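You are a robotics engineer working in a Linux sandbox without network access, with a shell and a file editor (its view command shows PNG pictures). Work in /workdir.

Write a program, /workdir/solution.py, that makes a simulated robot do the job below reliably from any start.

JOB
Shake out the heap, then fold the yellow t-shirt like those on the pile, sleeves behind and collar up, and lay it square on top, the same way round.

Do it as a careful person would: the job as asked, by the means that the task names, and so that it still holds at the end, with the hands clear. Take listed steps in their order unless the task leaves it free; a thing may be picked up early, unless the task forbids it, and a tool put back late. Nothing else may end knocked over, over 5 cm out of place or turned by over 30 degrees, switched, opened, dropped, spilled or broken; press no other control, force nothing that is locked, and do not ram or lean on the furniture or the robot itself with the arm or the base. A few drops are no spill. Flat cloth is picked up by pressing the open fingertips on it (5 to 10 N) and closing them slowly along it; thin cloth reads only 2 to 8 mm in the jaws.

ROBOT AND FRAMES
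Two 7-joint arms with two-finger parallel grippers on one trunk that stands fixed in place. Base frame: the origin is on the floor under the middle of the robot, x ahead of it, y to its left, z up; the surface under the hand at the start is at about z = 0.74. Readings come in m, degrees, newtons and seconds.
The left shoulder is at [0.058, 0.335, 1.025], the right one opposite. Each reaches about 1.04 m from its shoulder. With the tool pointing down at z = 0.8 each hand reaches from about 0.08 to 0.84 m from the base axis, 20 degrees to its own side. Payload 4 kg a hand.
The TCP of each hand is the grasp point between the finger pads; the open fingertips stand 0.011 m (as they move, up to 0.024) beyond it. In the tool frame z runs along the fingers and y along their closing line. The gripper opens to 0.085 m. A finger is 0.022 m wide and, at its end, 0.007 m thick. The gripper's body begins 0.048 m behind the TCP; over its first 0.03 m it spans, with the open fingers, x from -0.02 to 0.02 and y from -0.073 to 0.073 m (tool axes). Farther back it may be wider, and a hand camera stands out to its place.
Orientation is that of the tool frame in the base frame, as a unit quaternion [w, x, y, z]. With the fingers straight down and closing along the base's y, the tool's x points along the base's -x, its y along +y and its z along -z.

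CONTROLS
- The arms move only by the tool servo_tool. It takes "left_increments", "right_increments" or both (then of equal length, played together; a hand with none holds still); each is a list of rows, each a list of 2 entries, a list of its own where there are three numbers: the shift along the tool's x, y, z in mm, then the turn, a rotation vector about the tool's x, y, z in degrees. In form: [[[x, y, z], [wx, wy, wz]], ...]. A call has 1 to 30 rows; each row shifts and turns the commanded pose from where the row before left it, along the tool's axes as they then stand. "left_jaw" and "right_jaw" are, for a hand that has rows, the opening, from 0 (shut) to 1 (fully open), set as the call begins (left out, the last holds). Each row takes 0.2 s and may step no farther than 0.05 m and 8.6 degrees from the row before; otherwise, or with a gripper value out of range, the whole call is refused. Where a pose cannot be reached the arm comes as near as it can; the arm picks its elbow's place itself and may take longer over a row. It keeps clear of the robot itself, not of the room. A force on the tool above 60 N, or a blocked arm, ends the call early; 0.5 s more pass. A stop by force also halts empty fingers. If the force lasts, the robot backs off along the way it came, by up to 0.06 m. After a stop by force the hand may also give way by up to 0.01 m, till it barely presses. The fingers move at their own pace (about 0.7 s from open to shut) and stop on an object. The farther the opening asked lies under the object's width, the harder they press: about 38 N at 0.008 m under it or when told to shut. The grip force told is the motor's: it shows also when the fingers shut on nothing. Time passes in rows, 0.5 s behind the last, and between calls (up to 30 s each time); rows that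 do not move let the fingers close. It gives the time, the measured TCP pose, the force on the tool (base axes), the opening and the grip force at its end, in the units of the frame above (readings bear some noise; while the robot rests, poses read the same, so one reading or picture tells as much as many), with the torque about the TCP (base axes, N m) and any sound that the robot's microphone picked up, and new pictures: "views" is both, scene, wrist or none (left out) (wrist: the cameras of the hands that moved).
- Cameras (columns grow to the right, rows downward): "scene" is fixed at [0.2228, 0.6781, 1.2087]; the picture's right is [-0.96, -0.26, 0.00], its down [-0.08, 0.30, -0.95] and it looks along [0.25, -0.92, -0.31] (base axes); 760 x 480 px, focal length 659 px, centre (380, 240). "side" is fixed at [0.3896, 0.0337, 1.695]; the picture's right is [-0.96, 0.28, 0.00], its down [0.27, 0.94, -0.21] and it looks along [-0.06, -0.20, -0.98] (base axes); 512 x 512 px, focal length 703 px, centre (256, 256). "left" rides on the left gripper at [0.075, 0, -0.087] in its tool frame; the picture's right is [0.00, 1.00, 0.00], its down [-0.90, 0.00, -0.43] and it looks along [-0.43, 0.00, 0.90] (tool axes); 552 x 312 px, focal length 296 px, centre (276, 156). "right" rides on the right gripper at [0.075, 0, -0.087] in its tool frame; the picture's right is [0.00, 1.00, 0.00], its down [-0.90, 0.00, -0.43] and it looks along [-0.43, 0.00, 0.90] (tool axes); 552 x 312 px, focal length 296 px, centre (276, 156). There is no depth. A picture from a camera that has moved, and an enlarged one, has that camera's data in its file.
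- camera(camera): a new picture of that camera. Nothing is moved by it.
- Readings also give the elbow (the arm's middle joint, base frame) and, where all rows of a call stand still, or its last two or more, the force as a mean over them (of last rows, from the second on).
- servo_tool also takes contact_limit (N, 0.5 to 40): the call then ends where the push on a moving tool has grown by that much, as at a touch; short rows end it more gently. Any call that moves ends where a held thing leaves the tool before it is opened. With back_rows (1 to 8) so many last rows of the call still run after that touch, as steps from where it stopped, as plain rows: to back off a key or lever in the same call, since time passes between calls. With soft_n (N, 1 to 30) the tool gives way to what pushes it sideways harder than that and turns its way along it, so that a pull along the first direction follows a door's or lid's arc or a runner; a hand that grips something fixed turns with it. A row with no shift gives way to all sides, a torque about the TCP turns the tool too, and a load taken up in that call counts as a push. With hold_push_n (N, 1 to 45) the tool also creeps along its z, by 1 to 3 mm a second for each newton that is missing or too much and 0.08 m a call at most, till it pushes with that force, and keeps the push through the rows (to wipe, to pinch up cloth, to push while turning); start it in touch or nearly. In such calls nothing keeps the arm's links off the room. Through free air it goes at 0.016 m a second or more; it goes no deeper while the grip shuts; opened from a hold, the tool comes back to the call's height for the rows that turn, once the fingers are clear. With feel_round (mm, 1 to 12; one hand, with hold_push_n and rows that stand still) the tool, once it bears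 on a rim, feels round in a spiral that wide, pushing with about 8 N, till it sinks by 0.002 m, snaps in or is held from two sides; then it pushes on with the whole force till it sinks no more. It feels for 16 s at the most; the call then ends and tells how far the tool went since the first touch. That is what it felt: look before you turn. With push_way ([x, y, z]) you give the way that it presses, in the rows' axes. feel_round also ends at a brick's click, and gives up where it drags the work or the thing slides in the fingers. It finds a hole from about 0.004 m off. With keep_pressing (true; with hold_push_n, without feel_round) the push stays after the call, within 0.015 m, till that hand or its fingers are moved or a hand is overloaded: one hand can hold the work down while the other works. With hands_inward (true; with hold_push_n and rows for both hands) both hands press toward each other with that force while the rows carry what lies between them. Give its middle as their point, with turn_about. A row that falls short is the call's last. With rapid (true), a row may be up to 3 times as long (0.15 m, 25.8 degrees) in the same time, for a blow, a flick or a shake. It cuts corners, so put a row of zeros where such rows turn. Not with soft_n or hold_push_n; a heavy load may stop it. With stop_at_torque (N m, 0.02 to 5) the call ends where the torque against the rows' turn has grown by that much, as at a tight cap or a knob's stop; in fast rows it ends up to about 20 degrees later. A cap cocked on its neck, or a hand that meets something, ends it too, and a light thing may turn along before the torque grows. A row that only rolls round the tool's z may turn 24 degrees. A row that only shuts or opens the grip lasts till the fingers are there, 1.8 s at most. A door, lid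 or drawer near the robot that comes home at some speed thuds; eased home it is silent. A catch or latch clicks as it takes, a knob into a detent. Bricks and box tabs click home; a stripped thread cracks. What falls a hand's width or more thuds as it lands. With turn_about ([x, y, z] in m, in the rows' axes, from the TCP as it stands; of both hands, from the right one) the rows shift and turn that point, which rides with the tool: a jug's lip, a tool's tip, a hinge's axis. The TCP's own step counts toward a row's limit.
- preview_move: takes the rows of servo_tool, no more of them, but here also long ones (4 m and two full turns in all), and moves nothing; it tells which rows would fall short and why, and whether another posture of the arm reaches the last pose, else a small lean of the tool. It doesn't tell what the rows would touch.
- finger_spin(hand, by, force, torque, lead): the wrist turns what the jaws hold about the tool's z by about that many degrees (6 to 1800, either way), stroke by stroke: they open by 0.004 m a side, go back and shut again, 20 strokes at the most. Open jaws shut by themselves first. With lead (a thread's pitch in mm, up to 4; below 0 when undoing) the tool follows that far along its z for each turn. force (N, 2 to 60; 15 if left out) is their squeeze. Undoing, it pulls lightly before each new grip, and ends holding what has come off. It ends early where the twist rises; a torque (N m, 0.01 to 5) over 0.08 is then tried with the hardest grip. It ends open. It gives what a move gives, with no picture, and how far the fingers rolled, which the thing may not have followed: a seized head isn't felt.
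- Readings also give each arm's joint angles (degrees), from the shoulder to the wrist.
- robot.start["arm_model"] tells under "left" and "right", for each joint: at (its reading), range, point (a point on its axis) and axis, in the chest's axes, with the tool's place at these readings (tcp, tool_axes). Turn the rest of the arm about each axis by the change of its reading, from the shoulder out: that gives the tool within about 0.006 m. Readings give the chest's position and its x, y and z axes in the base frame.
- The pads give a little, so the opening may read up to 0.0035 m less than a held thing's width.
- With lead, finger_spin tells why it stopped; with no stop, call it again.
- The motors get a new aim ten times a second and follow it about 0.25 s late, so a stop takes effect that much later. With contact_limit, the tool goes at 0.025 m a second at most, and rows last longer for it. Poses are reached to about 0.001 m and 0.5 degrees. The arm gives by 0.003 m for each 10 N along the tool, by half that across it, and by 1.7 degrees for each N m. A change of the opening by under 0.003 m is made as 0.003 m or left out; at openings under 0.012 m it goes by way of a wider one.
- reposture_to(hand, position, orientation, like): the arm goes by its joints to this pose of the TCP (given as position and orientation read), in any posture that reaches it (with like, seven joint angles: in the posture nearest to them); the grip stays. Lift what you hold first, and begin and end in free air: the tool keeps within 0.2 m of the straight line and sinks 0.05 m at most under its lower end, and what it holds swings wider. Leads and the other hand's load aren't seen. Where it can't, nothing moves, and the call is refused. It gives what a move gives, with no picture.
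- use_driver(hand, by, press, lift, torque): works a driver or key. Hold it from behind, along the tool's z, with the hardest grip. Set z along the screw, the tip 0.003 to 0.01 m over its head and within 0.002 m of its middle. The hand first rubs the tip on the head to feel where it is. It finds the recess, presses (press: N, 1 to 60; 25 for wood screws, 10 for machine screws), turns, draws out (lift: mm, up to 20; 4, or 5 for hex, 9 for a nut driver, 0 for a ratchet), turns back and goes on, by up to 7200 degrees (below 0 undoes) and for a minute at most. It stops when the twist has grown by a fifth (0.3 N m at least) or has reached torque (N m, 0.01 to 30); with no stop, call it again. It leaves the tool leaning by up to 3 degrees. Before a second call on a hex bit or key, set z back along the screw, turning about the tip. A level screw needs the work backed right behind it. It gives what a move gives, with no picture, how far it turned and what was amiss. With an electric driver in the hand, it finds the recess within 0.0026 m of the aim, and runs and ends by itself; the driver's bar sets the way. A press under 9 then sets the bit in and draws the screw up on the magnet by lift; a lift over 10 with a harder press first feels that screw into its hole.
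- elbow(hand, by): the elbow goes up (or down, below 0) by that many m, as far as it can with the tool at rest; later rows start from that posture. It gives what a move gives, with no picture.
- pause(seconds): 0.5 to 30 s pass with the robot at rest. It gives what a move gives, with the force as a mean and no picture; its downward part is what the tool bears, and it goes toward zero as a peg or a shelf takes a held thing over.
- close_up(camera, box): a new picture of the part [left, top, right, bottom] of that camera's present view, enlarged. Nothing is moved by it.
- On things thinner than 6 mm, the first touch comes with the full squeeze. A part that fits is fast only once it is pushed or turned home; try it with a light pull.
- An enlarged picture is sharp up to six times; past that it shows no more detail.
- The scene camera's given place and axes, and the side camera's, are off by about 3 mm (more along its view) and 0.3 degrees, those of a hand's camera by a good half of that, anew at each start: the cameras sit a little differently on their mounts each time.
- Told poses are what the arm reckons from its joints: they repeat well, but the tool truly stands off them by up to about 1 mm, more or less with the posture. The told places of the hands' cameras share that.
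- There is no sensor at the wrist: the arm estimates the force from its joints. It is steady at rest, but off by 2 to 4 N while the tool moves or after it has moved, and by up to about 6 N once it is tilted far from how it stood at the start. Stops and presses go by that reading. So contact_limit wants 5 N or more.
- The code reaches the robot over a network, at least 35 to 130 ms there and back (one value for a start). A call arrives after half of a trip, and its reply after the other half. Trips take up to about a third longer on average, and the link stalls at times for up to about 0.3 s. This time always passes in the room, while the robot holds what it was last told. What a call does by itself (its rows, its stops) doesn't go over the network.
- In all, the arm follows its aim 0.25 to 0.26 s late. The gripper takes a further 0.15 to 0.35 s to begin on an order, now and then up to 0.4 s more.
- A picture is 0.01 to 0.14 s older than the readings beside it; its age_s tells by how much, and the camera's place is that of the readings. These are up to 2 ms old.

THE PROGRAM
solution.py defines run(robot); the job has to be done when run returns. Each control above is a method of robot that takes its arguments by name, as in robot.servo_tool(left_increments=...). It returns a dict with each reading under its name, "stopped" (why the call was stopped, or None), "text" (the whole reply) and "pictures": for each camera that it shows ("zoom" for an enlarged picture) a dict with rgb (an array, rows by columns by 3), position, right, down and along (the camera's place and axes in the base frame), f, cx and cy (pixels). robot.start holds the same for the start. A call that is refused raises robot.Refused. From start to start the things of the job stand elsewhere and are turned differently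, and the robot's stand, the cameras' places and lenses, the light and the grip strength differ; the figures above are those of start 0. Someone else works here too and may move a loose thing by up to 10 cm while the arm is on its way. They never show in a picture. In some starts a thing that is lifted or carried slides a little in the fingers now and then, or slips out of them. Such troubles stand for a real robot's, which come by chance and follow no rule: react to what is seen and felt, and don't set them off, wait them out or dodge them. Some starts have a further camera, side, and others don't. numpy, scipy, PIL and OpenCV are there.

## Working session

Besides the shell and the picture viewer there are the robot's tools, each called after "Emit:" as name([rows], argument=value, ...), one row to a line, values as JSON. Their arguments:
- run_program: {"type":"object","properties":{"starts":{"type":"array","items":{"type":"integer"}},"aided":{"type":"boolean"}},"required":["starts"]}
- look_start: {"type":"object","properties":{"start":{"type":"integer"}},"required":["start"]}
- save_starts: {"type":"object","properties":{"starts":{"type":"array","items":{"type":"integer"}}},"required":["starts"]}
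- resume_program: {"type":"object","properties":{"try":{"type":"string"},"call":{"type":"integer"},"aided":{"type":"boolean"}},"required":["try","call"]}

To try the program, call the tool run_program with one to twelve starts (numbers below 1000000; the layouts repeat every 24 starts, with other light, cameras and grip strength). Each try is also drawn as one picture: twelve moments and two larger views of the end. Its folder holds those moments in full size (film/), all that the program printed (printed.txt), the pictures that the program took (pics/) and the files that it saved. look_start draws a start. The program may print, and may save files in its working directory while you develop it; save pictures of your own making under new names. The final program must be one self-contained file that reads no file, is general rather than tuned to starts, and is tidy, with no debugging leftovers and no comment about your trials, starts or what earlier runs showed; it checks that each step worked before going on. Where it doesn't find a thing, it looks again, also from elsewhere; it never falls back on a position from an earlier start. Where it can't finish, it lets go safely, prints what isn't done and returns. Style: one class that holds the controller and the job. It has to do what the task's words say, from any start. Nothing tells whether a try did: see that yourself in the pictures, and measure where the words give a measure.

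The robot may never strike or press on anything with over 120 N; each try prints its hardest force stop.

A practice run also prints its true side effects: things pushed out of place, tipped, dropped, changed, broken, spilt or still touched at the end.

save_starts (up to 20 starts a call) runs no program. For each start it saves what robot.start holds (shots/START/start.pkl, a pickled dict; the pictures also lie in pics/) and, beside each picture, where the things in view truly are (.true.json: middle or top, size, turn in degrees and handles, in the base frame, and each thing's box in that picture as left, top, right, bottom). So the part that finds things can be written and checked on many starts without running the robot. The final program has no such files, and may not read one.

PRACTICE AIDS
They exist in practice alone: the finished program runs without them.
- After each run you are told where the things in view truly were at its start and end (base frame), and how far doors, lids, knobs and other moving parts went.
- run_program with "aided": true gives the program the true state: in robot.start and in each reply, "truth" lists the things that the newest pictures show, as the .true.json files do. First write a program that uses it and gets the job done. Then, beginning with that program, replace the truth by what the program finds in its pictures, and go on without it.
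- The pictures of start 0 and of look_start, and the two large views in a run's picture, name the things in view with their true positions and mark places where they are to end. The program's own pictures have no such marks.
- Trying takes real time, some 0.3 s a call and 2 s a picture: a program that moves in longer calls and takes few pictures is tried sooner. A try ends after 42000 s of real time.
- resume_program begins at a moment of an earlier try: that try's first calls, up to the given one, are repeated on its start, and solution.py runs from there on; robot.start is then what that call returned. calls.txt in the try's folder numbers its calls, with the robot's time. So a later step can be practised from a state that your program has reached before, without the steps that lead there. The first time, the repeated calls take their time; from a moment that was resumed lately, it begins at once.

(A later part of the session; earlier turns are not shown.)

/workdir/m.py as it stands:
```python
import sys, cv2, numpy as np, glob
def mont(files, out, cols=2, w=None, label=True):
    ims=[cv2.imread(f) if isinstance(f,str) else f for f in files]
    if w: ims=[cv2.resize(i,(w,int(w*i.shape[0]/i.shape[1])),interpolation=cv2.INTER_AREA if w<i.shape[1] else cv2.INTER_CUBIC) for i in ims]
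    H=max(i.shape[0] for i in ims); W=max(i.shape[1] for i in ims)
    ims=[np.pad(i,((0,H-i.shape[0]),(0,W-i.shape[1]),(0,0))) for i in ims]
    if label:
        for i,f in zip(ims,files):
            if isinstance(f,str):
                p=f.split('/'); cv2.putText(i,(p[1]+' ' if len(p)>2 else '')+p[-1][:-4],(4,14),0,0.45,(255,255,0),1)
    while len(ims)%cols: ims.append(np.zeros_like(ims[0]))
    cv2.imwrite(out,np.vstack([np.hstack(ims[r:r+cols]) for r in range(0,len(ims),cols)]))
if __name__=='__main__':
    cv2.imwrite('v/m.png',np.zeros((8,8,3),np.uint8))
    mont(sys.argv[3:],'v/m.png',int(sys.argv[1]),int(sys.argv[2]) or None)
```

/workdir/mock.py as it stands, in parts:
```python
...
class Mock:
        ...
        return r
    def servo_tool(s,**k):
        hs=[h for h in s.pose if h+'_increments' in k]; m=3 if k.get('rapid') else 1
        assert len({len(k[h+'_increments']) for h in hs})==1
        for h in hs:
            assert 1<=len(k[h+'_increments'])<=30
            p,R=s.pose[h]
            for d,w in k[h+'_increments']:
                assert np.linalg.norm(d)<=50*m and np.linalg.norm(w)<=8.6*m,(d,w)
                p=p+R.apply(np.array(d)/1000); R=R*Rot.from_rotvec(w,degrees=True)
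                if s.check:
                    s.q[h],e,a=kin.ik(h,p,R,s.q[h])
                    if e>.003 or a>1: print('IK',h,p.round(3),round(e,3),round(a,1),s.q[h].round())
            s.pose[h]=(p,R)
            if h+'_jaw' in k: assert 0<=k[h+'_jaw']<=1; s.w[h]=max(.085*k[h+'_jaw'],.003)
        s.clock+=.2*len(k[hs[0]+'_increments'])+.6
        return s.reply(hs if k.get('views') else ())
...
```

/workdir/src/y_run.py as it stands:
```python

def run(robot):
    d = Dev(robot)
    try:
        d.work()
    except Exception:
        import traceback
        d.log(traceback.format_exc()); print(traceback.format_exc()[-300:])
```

```bash
cd /workdir; cut -c1-260 runs/008_start4/log.txt | sed "s/'views': 'wrist'/v/; s/'rapid': True/rapid/; s/servo_tool //"; python3 m.py 5 320 $(for s in 4 0 5 14 20 23; do ls runs/008_start$s/s[0-9]*.png; done)
```

```text
[   10   7.9] #1 reposture_to rows=0 {'hand': 'left'} 
[   20  16.0] #2 reposture_to rows=0 {'hand': 'right'} 
[   21  16.9] #3 rows=1 {v, 'left_jaw': 1.0, 'right_jaw': 1.0} | l 0.4197 0.2795 1.3296 F -1.1 0.8 -0.9 w 85.3 | r 0.4200 -0.2800 1.3298 F 2.3 -0.4 0.9 w 85.3 
[   24  18.8] #4 rows=4 {rapid, 'right_jaw': 1.0} | r 0.4311 -0.2620 1.1298 F 1.2 -0.3 0.8 w 85.3 
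[   26  19.7] #5 rows=1 {v} | r 0.4308 -0.2617 1.1298 F 0.8 -0.1 0.8 w 85.3 
[   26  19.7] NOTE 0.362 0.934 -0.482 0.582 {'middle': array([ 0.56046119, -0.26760744]), 'up': array([ 0.99730767, -0.0733309 ]), 'length': np.float64(0.164890139796608), 'width': np.float64(0.16567041657922504), 'top': 0.79} -4.205 -0.154 0.136 {'name': 'fol
[   28  21.4] #6 rows=2 {rapid, 'left_jaw': 1.0, 'right_jaw': 1.0} | l 0.4617 0.1153 1.3415 F -1.2 1.0 2.0 w 85.3 | r 0.3983 -0.3881 1.1002 F 0.5 0.1 1.5 w 85.3 
[   30  22.2] #7 rows=1 {v} | l 0.4620 0.1148 1.3404 F -1.3 1.6 1.3 w 85.3 
[   30  22.2] TRUTH heap {'centre': [0.555, 0.062, 0.774], 'top_z': 0.854, 'own_corners': [[0.453, 0.084, 0.742], [0.535, 0.036, 0.741], [0.601, -0.024, 0.743], [0.561, 0.166, 0.741]], 'lies_open': 0.23, 'neck': [0.662, 0.062, 0.751]}
[   35  25.7] #8 rows=9 {rapid, 'left_jaw': 0.5882352941176471} | l 0.5437 0.1598 0.8151 F -0.9 -0.1 1.8 w 50.5 
[   40  26.9] #9 rows=3 {} | l 0.5435 0.1601 0.7688 F 0.8 0.1 3.1 w 50.5 
[   50  28.2] #10 rows=3 {'hold_push_n': 7.0} | l 0.5437 0.1601 0.7661 F 1.1 0.0 3.6 w 50.5 
[   98  31.8] #11 rows=2 {'hold_push_n': 7.0, 'left_jaw': 0.0} | l 0.5438 0.1600 0.7680 F 2.0 -0.5 6.9 w 4.5 
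[  154  34.8] #12 rows=10 {rapid} | l 0.5841 -0.1346 1.3104 F -1.4 -0.7 -2.1 w 4.5 
[  208  38.1] #13 rows=4 {rapid} | l 0.5841 -0.1347 1.3106 F -2.1 -1.7 -1.8 w 4.5 
[  267  42.3] #14 rows=13 {rapid} | l 0.5822 0.3955 0.7743 F 0.4 1.0 2.9 w 4.5 
[  286  44.7] #15 rows=2 {'left_jaw': 0.47058823529411764} | l 0.5820 0.3961 0.7735 F 0.5 0.9 3.0 w 40.5 
[  292  46.1] #16 rows=3 {} | l 0.5826 0.3959 0.8939 F 1.3 0.3 1.1 w 40.5 
[  297  49.6] #17 rows=7 {rapid, 'left_jaw': 1.0, 'right_jaw': 1.0} | l 0.4649 0.1360 1.3366 F -0.7 -1.2 -0.6 w 85.3 | r 0.3996 -0.3001 1.1004 F 1.3 -0.4 1.2 w 85.3 
[  300  51.2] #18 rows=1 {v} | l 0.4638 0.1353 1.3382 F -1.2 -1.1 -0.6 w 85.3 
[  300  51.2] TRUTH trail1 {'centre': [0.561, 0.193, 0.754], 'top_z': 0.789, 'own_corners': [[0.644, 0.15, 0.748], [0.562, 0.082, 0.742], [0.551, 0.022, 0.745], [0.591, 0.403, 0.741]], 'lies_open': 0.43, 'neck': [0.652, 0.188, 0.742]}
[  306  54.4] #19 rows=8 {rapid, 'left_jaw': 0.5882352941176471} | l 0.5471 0.0415 0.8113 F -1.1 2.3 1.7 w 50.5 
[  320  56.5] #20 rows=3 {} | l 0.5473 0.0419 0.7655 F -0.4 0.9 1.6 w 50.5 
[  334  57.7] #21 rows=3 {'hold_push_n': 7.0} | l 0.5470 0.0412 0.7634 F -1.0 1.7 7.5 w 50.8 
[  380  61.4] #22 rows=2 {'hold_push_n': 7.0, 'left_jaw': 0.0} | l 0.5462 0.0411 0.7672 F -0.2 0.0 6.1 w 4.5 
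[  415  64.1] #23 rows=9 {rapid} | l 0.5860 -0.1345 1.3100 F -1.0 -1.0 -1.8 w 4.5 
[  451  66.7] #24 rows=4 {rapid} | l 0.5859 -0.1349 1.3092 F -2.2 -0.5 -2.7 w 4.5 
[  497  70.2] #25 rows=13 {rapid} | l 0.5826 0.3965 0.7722 F 0.3 1.0 2.7 w 4.5 
[  514  71.9] #26 rows=2 {'left_jaw': 0.47058823529411764} | l 0.5825 0.3964 0.7724 F 0.3 1.6 1.1 w 40.0 
[  525  73.3] #27 rows=3 {} | l 0.5835 0.3963 0.8935 F 0.2 1.6 1.2 w 40.0 
[  528  75.9] #28 rows=6 {rapid, 'left_jaw': 1.0, 'right_jaw': 1.0} | l 0.4663 0.1361 1.3378 F 0.5 0.6 -0.3 w 85.3 | r 0.3998 -0.3000 1.1003 F 0.8 -0.8 1.1 w 85.3 
[  530  76.8] #29 rows=1 {v} | l 0.4666 0.1361 1.3370 F -0.5 0.9 0.0 w 85.3 
[  530  76.8] TRUTH trail2 {'centre': [0.563, 0.266, 0.757], 'top_z': 0.792, 'own_corners': [[0.584, 0.102, 0.743], [0.631, 0.216, 0.741], [0.586, 0.375, 0.765], [0.521, 0.184, 0.741]], 'lies_open': 0.33, 'neck': [0.615, 0.303, 0.75]}
[  530  76.8] NOTE length 0.294
[  535  79.9] #30 rows=9 {rapid, 'left_jaw': 0.5882352941176471, 'right_jaw': 0.5882352941176471} | l 0.5853 0.4150 0.8111 F 0.5 -1.3 -0.1 w 50.5 | r 0.5543 0.1246 0.8176 F 0.7 0.5 2.3 w 50.5 
[  547  81.2] #31 rows=3 {} | l 0.5844 0.4156 0.7672 F -1.9 0.9 9.3 w 50.8 | r 0.5535 0.1227 0.7685 F 1.1 0.5 1.7 w 50.5 
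[  565  82.4] #32 rows=3 {'hold_push_n': 7.0} | l 0.5841 0.4157 0.7679 F -1.4 0.7 6.9 w 50.5 | r 0.5536 0.1232 0.7661 F 1.0 1.0 5.4 w 50.5 
[  680  88.3] #33 rows=2 {'hold_push_n': 7.0, 'left_jaw': 0.0, 'right_jaw': 0.0} | l 0.5846 0.4148 0.7705 F -0.9 1.0 7.0 w 7.3 | r 0.5535 0.1237 0.7690 F 0.5 1.8 6.5 w 6.0 
[  740  91.0] #34 rows=9 {rapid} | l 0.8136 0.2706 1.1915 F 0.3 -0.3 -0.2 w 6.7 | r 0.8143 0.0044 1.1886 F 3.3 1.2 -0.3 w 5.3 
[  791  93.9] #35 rows=11 {'contact_limit': 5.0} | l 0.8134 0.3218 1.1918 F -0.1 -4.6 0.3 w 6.7 | r 0.8130 -0.0483 1.1888 F 4.3 4.0 -0.6 w 5.3 
[  791  93.9] NOTE span 0.366
[  804  94.8] #36 rows=1 {} | l 0.8134 0.3197 1.1911 F 0.2 -4.5 0.7 w 6.7 | r 0.8137 -0.0459 1.1893 F 2.9 2.7 0.3 w 5.3 
[  841  97.0] #37 rows=4 {rapid} | l 0.8134 0.3192 1.1907 F 0.5 -2.6 0.9 w 6.7 | r 0.8141 -0.0459 1.1888 F 2.4 2.9 0.0 w 5.3 
[  894 100.2] #39 rows=10 {rapid} | l 0.4230 0.3185 0.7758 F 0.4 -3.6 3.4 w 6.5 | r 0.4238 -0.0450 0.7738 F 0.6 2.6 2.3 w 4.7 
[  909 101.7] #40 rows=2 {'left_jaw': 0.47058823529411764, 'right_jaw': 0.47058823529411764} | l 0.4207 0.3195 0.7746 F 0.4 -0.5 2.5 w 40.5 | r 0.4216 -0.0474 0.7717 F 1.0 0.2 0.6 w 40.0 
[  918 103.0] #41 rows=3 {} | l 0.4212 0.3199 0.8943 F 0.3 1.0 2.1 w 40.5 | r 0.4216 -0.0467 0.8927 F 1.7 0.0 0.2 w 40.0 
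[  922 106.2] #42 rows=6 {rapid, 'left_jaw': 1.0, 'right_jaw': 1.0} | l 0.4619 0.1391 1.3387 F -0.6 0.9 -0.6 w 85.3 | r 0.4001 -0.2994 1.0954 F 0.8 -0.3 1.2 w 85.3 
[  923 107.1] #43 rows=1 {v} | l 0.4620 0.1390 1.3386 F -0.6 0.9 -0.7 w 85.3 
[  923 107.1] TRUTH spread1 {'centre': [0.472, 0.15, 0.748], 'top_z': 0.793, 'own_corners': [[0.433, -0.054, 0.742], [0.549, 0.133, 0.757], [0.438, 0.305, 0.792], [0.625, 0.039, 0.743]], 'lies_open': 0.53, 'neck': [0.564, 0.252, 0.742]}
[  927 110.2] #44 rows=9 {rapid, 'left_jaw': 0.5882352941176471, 'right_jaw': 0.5882352941176471} | l 0.4486 0.3186 0.8116 F -0.7 1.2 1.3 w 50.5 | r 0.6037 0.0975 0.8134 F 2.5 -0.1 3.5 w 50.5 
[  937 111.4] #45 rows=3 {} | l 0.4498 0.3181 0.7678 F -1.0 1.0 5.5 w 50.5 | r 0.6019 0.0946 0.7631 F 0.4 -0.4 2.1 w 50.5 
[  949 112.7] #46 rows=3 {'hold_push_n': 7.0} | l 0.4501 0.3180 0.7675 F -1.4 0.7 7.0 w 50.5 | r 0.6023 0.0950 0.7627 F -1.1 -1.9 5.9 w 50.5 
[ 1039 118.5] #47 rows=2 {'hold_push_n': 7.0, 'left_jaw': 0.0, 'right_jaw': 0.0} | l 0.4499 0.3179 0.7709 F -0.8 0.5 7.3 w 6.0 | r 0.6028 0.0961 0.7658 F -0.1 -1.0 7.3 w 4.5 
[ 1082 122.1] #48 rows=10 {rapid} | l 0.8115 0.2999 1.1909 F -2.2 -18.2 -0.6 w 5.3 | r 0.8112 -0.0271 1.1889 F 4.0 17.7 -0.3 w 4.0 
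[ 1098 123.5] #49 rows=20 {'contact_limit': 5.0} | l 0.8108 0.2917 1.1894 F 0.2 -11.0 0.0 w 5.3 | r 0.8082 -0.0225 1.1903 F 4.9 9.5 1.1 w 3.5 {'stopped': "stopped in row 4 (left hand): the force on the tool changed by as much as was asked; the comma
[ 1098 123.5] NOTE span 0.306
[ 1111 124.6] #50 rows=1 {} | l 0.8140 0.2910 1.1939 F 1.0 -8.9 -0.4 w 5.3 | r 0.8139 -0.0184 1.1937 F 4.5 7.7 -0.2 w 3.5 
[ 1138 126.9] #51 rows=4 {rapid} | l 0.8137 0.2908 1.1944 F -0.5 -8.4 0.5 w 5.3 | r 0.8141 -0.0190 1.1929 F 4.2 8.9 0.2 w 3.5 
[ 1186 130.2] #53 rows=10 {rapid} | l 0.4255 0.2896 0.7771 F -1.0 -12.6 2.9 w 4.7 | r 0.4263 -0.0205 0.7785 F 2.3 12.4 0.2 w 3.5 
[ 1224 133.1] #54 rows=2 {'left_jaw': 0.47058823529411764, 'right_jaw': 0.47058823529411764} | l 0.4254 0.2848 0.7776 F -1.2 -0.3 0.4 w 40.0 | r 0.4281 -0.0151 0.7804 F 0.9 0.0 0.5 w 40.8 
[ 1233 134.4] #55 rows=3 {} | l 0.4237 0.2959 0.8960 F -1.1 0.0 1.6 w 40.0 | r 0.4234 -0.0266 0.8953 F 1.0 0.2 0.9 w 40.5 
[ 1237 136.8] #56 rows=6 {rapid, 'left_jaw': 1.0, 'right_jaw': 1.0} | l 0.4646 0.1392 1.3384 F 0.5 -0.8 -0.5 w 85.3 | r 0.3991 -0.3066 1.1039 F 1.1 0.3 0.1 w 84.8 
[ 1238 137.7] #57 rows=1 {v} | l 0.4648 0.1393 1.3379 F 0.4 0.1 -0.6 w 85.3 
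[ 1238 137.7] TRUTH spread2 {'centre': [0.473, 0.126, 0.748], 'top_z': 0.786, 'own_corners': [[0.638, -0.011, 0.742], [0.626, 0.259, 0.752], [0.415, 0.273, 0.783], [0.457, -0.056, 0.752]], 'lies_open': 0.62, 'neck': [0.459, 0.135, 0.756]}
```

View /workdir/v/m.png

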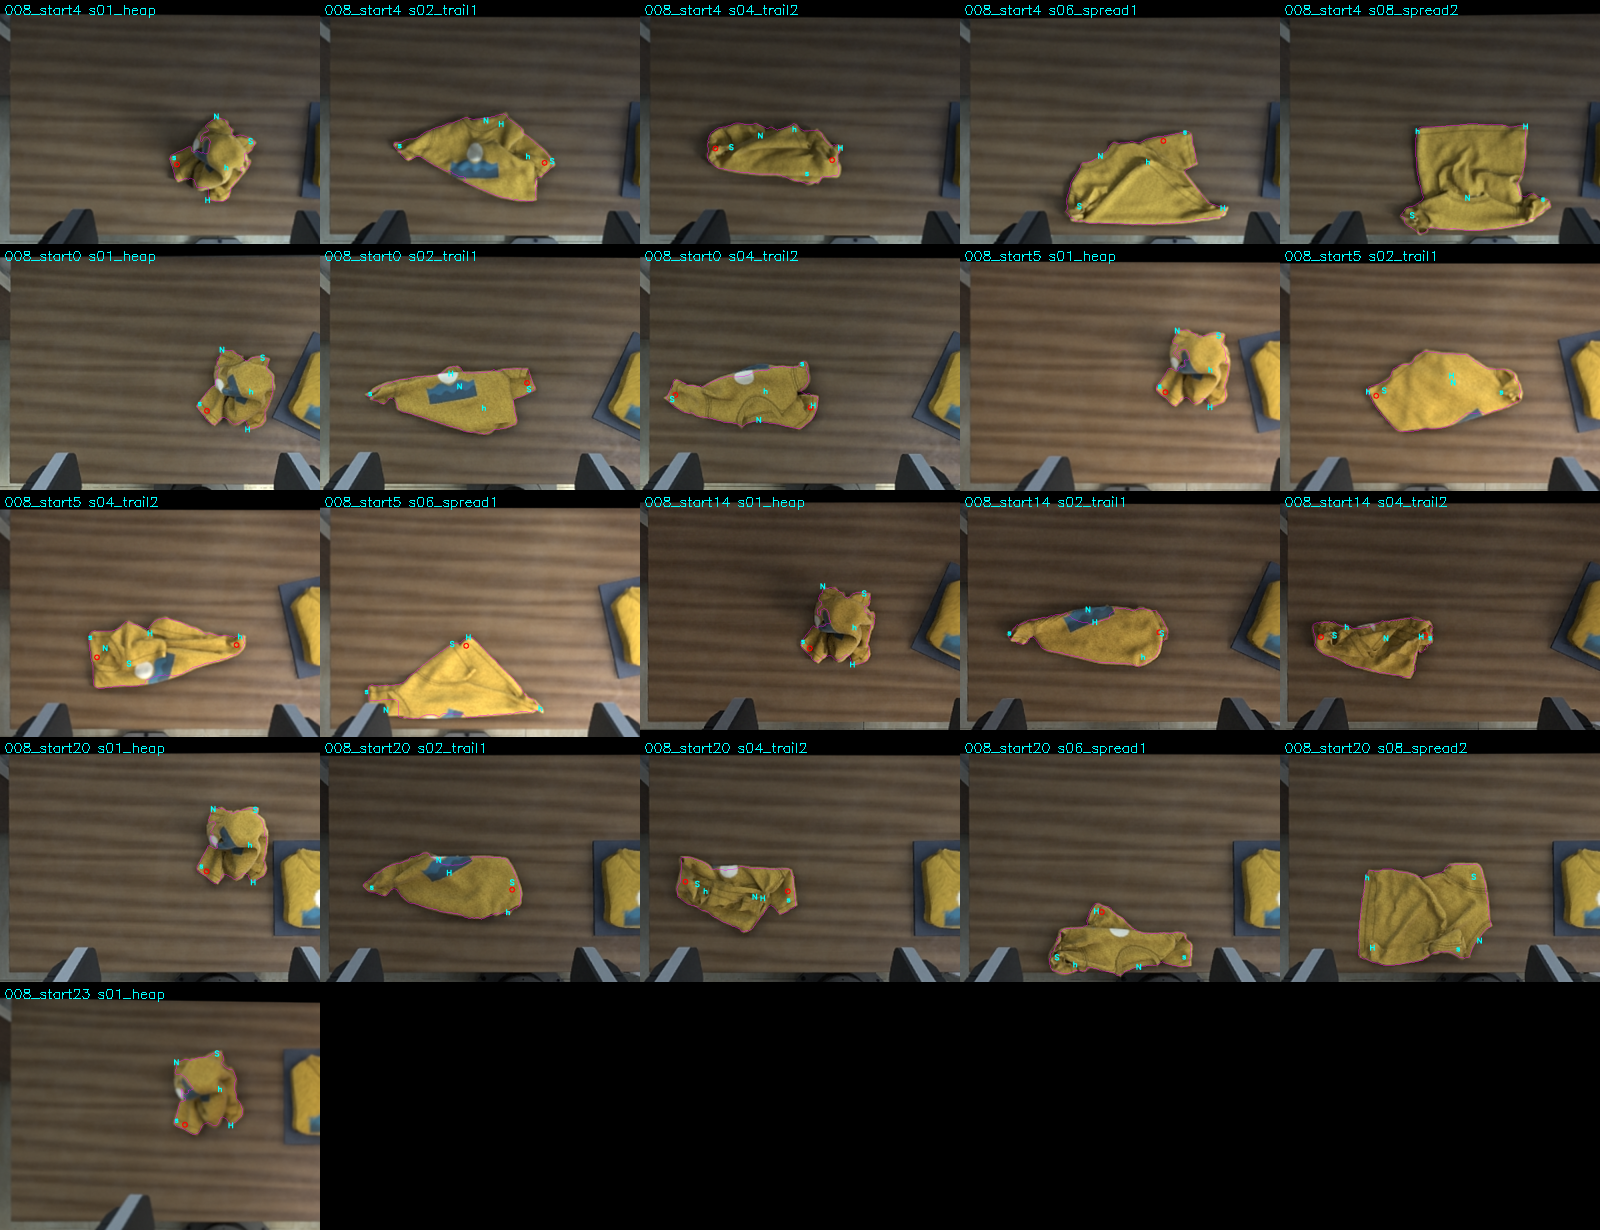

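```bash
cd /workdir && ls && cat mk.sh && cat src/a_head.py src/b_motion.py
```

```text
__pycache__
base.py
exp1.py
exp2.py
exp3.py
exp4.py
kin.py
m.py
mk.sh
mock.py
mont.py
ortho.py
pics
runs
shots
solution.py
src
st.py
start0
t1.py
v
cd /workdir; cat src/a_head.py src/b_motion.py src/c_vision.py src/d_job.py src/z_dev.py ${1:-src/y_run.py} > solution.py; python3 -m py_compile solution.py; date
"""Shake out a heaped t-shirt, fold it like the ones on the pile and lay it on top."""
import cv2
import numpy as np
from scipy import ndimage, optimize
from scipy.spatial.transform import Rotation

LEFT, RIGHT = HANDS = ("left", "right")
SIDE = {LEFT: 1.0, RIGHT: -1.0}
SHOULDER = {hand: np.array([0.058, 0.335 * SIDE[hand], 1.025]) for hand in HANDS}
UPPER_ARM, FOREARM, HAND_LENGTH = 0.421, 0.314, 0.310
ELBOW_UP = [0, 3, -8, 57, 0, 100, -8]
FINGERS_DOWN = Rotation.from_quat([0, 1, 0, 0])

TABLE_Z = 0.74
TIP = 0.024                 # shut fingertips beyond the TCP
CELL = 0.002                # cell size of the maps seen from above
MAP_X, MAP_Y = np.meshgrid(np.arange(1.06, 0.12, -CELL), np.arange(1.0, -0.9, -CELL), indexing="ij")
MAP = np.stack([MAP_X, MAP_Y], -1)


class Setback(Exception):
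    """A step did not come off; the shirt has to be looked at anew."""


class GiveUp(Exception):
    """The job cannot be finished."""


def unit(v):
    v = np.asarray(v, float)
    return v / (np.linalg.norm(v) + 1e-12)


def across(v):
    """The plane vector v turned a quarter turn to the left."""
    return np.array([-v[1], v[0]])


def heading(v):
    return float(np.degrees(np.arctan2(v[1], v[0])))


def direction(degrees):
    return np.array([np.cos(np.radians(degrees)), np.sin(np.radians(degrees))])


def above(xy, height):
    """The TCP position that has the shut fingertips so high over a point of the table."""
    return np.array([xy[0], xy[1], TABLE_Z + TIP + height])


def disc(radius):
    size = 2 * int(round(radius / CELL)) + 1
    return cv2.getStructuringElement(cv2.MORPH_ELLIPSE, (size, size))


def morph(mask, operation, radius):
    return cv2.morphologyEx(mask.astype(np.uint8), operation, disc(radius)) > 0


def blobs(mask, least_area):
    """The connected parts of a map mask, largest first."""
    count, labels, stats, _ = cv2.connectedComponentsWithStats(mask.astype(np.uint8))
    order = sorted(range(1, count), key=lambda i: -stats[i, cv2.CC_STAT_AREA])
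    return [labels == i for i in order if stats[i, cv2.CC_STAT_AREA] * CELL ** 2 >= least_area]


def area(mask):
    return float(mask.sum()) * CELL ** 2


def cell_of(xy):
    """Row and column of plane points in the maps."""
    return (MAP[0, 0] - np.asarray(xy)) / CELL


def outline(mask):
    contours, _ = cv2.findContours(mask.astype(np.uint8), cv2.RETR_EXTERNAL, cv2.CHAIN_APPROX_NONE)
    cells = max(contours, key=len)[:, 0]
    return MAP[cells[:, 1], cells[:, 0]]


class Folder:
    """The controller of the two arms and the job that they do."""

    def __init__(self, robot):
        self.robot = robot
        self.reading = robot.start
        self.aim = {}
        self.yaw = {hand: 180.0 * SIDE[hand] for hand in HANDS}
        self.holding = set()
        self.take_measured_poses(HANDS)

    # ------------------------------------------------------------------ moving the arms

    def take_measured_poses(self, hands):
        for hand in hands:
            w, x, y, z = self.reading[hand + "_orientation"]
            self.aim[hand] = (np.array(self.reading[hand + "_position"]), Rotation.from_quat([x, y, z, w]))

    @staticmethod
    def lean(hand, position):
        """The least outward lean (radians) with which the hand comfortably reaches a position."""
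        offset = np.asarray(position) - SHOULDER[hand]
        leans = np.radians(np.arange(0.0, 85.0, 0.2))
        out = np.hypot(*offset[:2]) - HAND_LENGTH * np.sin(leans)
        up = offset[2] + HAND_LENGTH * np.cos(leans)
        span = np.hypot(out, up)
        bend = np.arccos(np.clip((span ** 2 + FOREARM ** 2 - UPPER_ARM ** 2) / (2 * span * FOREARM), -1, 1))
        wrist = np.arctan2(up, out) - bend + np.pi / 2 - leans
        strain = np.maximum(span - 0.718, 0) + 0.1 * np.maximum(wrist - np.radians(106), 0)
        return leans[np.argmin(strain)]

    def attitude(self, hand, position, yaw, tilt=(0, 0)):
        """Fingers down, turned by yaw; their tips lean by the plane vector tilt (degrees), more where reach needs it."""
        outward = unit((np.asarray(position) - SHOULDER[hand])[:2])
        tilt = np.radians(tilt)
        needed = self.lean(hand, position)
        if needed > 0:
            tilt = tilt + outward * max(needed - max(tilt @ outward, 0), 0)
        return Rotation.from_rotvec([tilt[1], -tilt[0], 0]) * Rotation.from_euler("z", yaw, degrees=True) * FINGERS_DOWN

    def send(self, poses, jaws=None, **options):
        """Play one pose a row for each hand. Returns whether all rows were run."""
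        count = len(next(iter(poses.values())))
        for first in range(0, count, 30):
            arguments = {key: value for key, value in options.items() if key != "views" or first + 30 >= count}
            for hand, sequence in poses.items():
                rows = []
                for position, rotation in sequence[first:first + 30]:
                    last_position, last_rotation = self.aim[hand]
                    back = last_rotation.inv()
                    rows.append([(1000 * back.apply(position - last_position)).tolist(),
                                 (back * rotation).as_rotvec(degrees=True).tolist()])
                    self.aim[hand] = (position, rotation)
                arguments[hand + "_increments"] = rows
                if jaws and hand in jaws:
                    arguments[hand + "_jaw"] = float(jaws[hand])
            self.reading = self.robot.servo_tool(**arguments)
            astray = max(np.linalg.norm(self.reading[hand + "_position"] - self.aim[hand][0]) for hand in poses)
            cut_short = self.reading["stopped"] or astray > 0.02 or any("out of reach" in key for key in self.reading)
            if cut_short or "hold_push_n" in options:
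                self.take_measured_poses(poses)
            if cut_short:
                return False
        return True

    def stand(self, hands, rows, jaws=None, **options):
        return self.send({hand: [self.aim[hand]] * rows for hand in hands}, jaws, **options)

    def travel(self, routes, step=0.045, jaws=None, **options):
        """Move the hands together through their stations, each (position, yaw or None[, tilt])."""
        rapid = step > 0.05
        most_turn = np.radians(16.0 if rapid else 8.5)
        poses = {hand: [self.aim[hand]] for hand in routes}
        for stations in zip(*routes.values()):
            legs = {}
            for hand, (position, yaw, *tilt) in zip(routes, stations):
                start, rotation = poses[hand][-1]
                yaw = self.yaw[hand] if yaw is None else yaw
                legs[hand] = (start, np.asarray(position, float), self.yaw[hand], yaw, np.array(tilt[0] if tilt else (0, 0), float),
                              (rotation * self.attitude(hand, start, self.yaw[hand]).inv()).as_rotvec())
                self.yaw[hand] = yaw
            count = max(1, *(int(np.ceil(np.linalg.norm(leg[1] - leg[0]) / step - 1e-6)) for leg in legs.values()))
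            while True:
                rows = {hand: [self.pose_on_leg(hand, leg, (i + 1) / count) for i in range(count)] for hand, leg in legs.items()}
                turn = max((a[1].inv() * b[1]).magnitude()
                           for hand in routes for a, b in zip(poses[hand][-1:] + rows[hand], rows[hand]))
                if turn <= most_turn:
                    break
                count += 1
            for hand in routes:
                poses[hand] += rows[hand]
        if rapid:
            options["rapid"] = True
        return self.send({hand: sequence[1:] for hand, sequence in poses.items()}, jaws, **options)

    def pose_on_leg(self, hand, leg, share):
        start, end, first_yaw, last_yaw, tilt, deviation = leg
        position = start + (end - start) * share
        rotation = self.attitude(hand, position, first_yaw + (last_yaw - first_yaw) * share, tilt * share)
        return position, Rotation.from_rotvec(deviation * (1 - share)) * rotation

    def reposture(self, hand, position, tilt):
        """Bring the arm into its elbow-up posture, with the wrist in the middle of its range."""
        self.yaw[hand] = 180.0 * SIDE[hand]
        x, y, z, w = self.attitude(hand, position, self.yaw[hand], tilt).as_quat()
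        self.reading = self.robot.reposture_to(hand=hand, position=[float(v) for v in position],
                                               orientation=[w, x, y, z], like=ELBOW_UP)
        self.take_measured_poses([hand])

    def yaw_for(self, hand, closing, camera_toward=None):
        """A yaw within the wrist's range that closes the fingers along a plane vector."""
        middle = 180.0 * SIDE[hand] + heading(self.aim[hand][0] - SHOULDER[hand]) * 0 - 15.0 * SIDE[hand]
        choices = [heading(closing) - 90 + 180 * k for k in range(-3, 4)]
        choices = [yaw for yaw in choices if abs(yaw - middle) <= 135]
        if camera_toward is None:
            return min(choices, key=lambda yaw: abs(yaw - middle))
        return min(choices, key=lambda yaw: direction(yaw) @ camera_toward)

    # ------------------------------------------------------------------ handling cloth

    def width(self, hand):
        return self.reading[hand + "_width"]

    def check_hold(self):
        if any(self.width(hand) < 0.0005 for hand in self.holding):
            raise Setback("the cloth is not in the fingers")

    def carry(self, routes, step=0.045, **options):
        """Travel with cloth in the fingers."""
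        arrived = self.travel(routes, step, **options)
        self.check_hold()
        if not arrived:
            raise Setback("a move with the cloth was cut short")

    def pinch(self, grips, opening=0.05, push=7.0):
        """Press the open fingertips on the cloth and shut them; grips gives each hand's (point, yaw)."""
        jaws = {hand: opening / 0.085 for hand in grips}
        self.travel({hand: [(above(point, 0.12), yaw), (above(point, 0.05), yaw)]
                     for hand, (point, yaw) in grips.items()}, 0.1, jaws)
        self.travel({hand: [(above(point, 0.012), yaw), (above(point, 0.004), yaw)] for hand, (point, yaw) in grips.items()}, 0.02)
        self.stand(grips, 3, hold_push_n=push)
        self.stand(grips, 2, dict.fromkeys(grips, 0.0), hold_push_n=push)
        self.holding |= set(grips)
        self.check_hold()

    def let_go(self, opening=0.04):
        hands = sorted(self.holding)
        self.holding = set()
        if hands:
            self.stand(hands, 2, dict.fromkeys(hands, opening / 0.085))
            self.travel({hand: [(self.aim[hand][0] + [0, 0, 0.12], None)] for hand in hands})

    def shake(self, depth=0.07, times=2):
        strokes = {hand: [(self.aim[hand][0] - [0, 0, depth], self.aim[hand][1]), self.aim[hand]] * times
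                   for hand in sorted(self.holding)}
        self.send(strokes, rapid=True)
        self.check_hold()

    def stretch(self, most, slack=0.004):
        """Draw the two hands apart until the cloth between them is taut. Returns their distance."""
        left, right = self.aim[LEFT][0], self.aim[RIGHT][0]
        apart = unit(left - right)
        way = max(most - np.linalg.norm(left - right), 0.002) / 2
        self.travel({LEFT: [(left + apart * way, None)], RIGHT: [(right - apart * way, None)]}, 0.005, contact_limit=5.0)
        self.check_hold()
        return np.linalg.norm(self.aim[LEFT][0] - self.aim[RIGHT][0]) - 2 * slack
```

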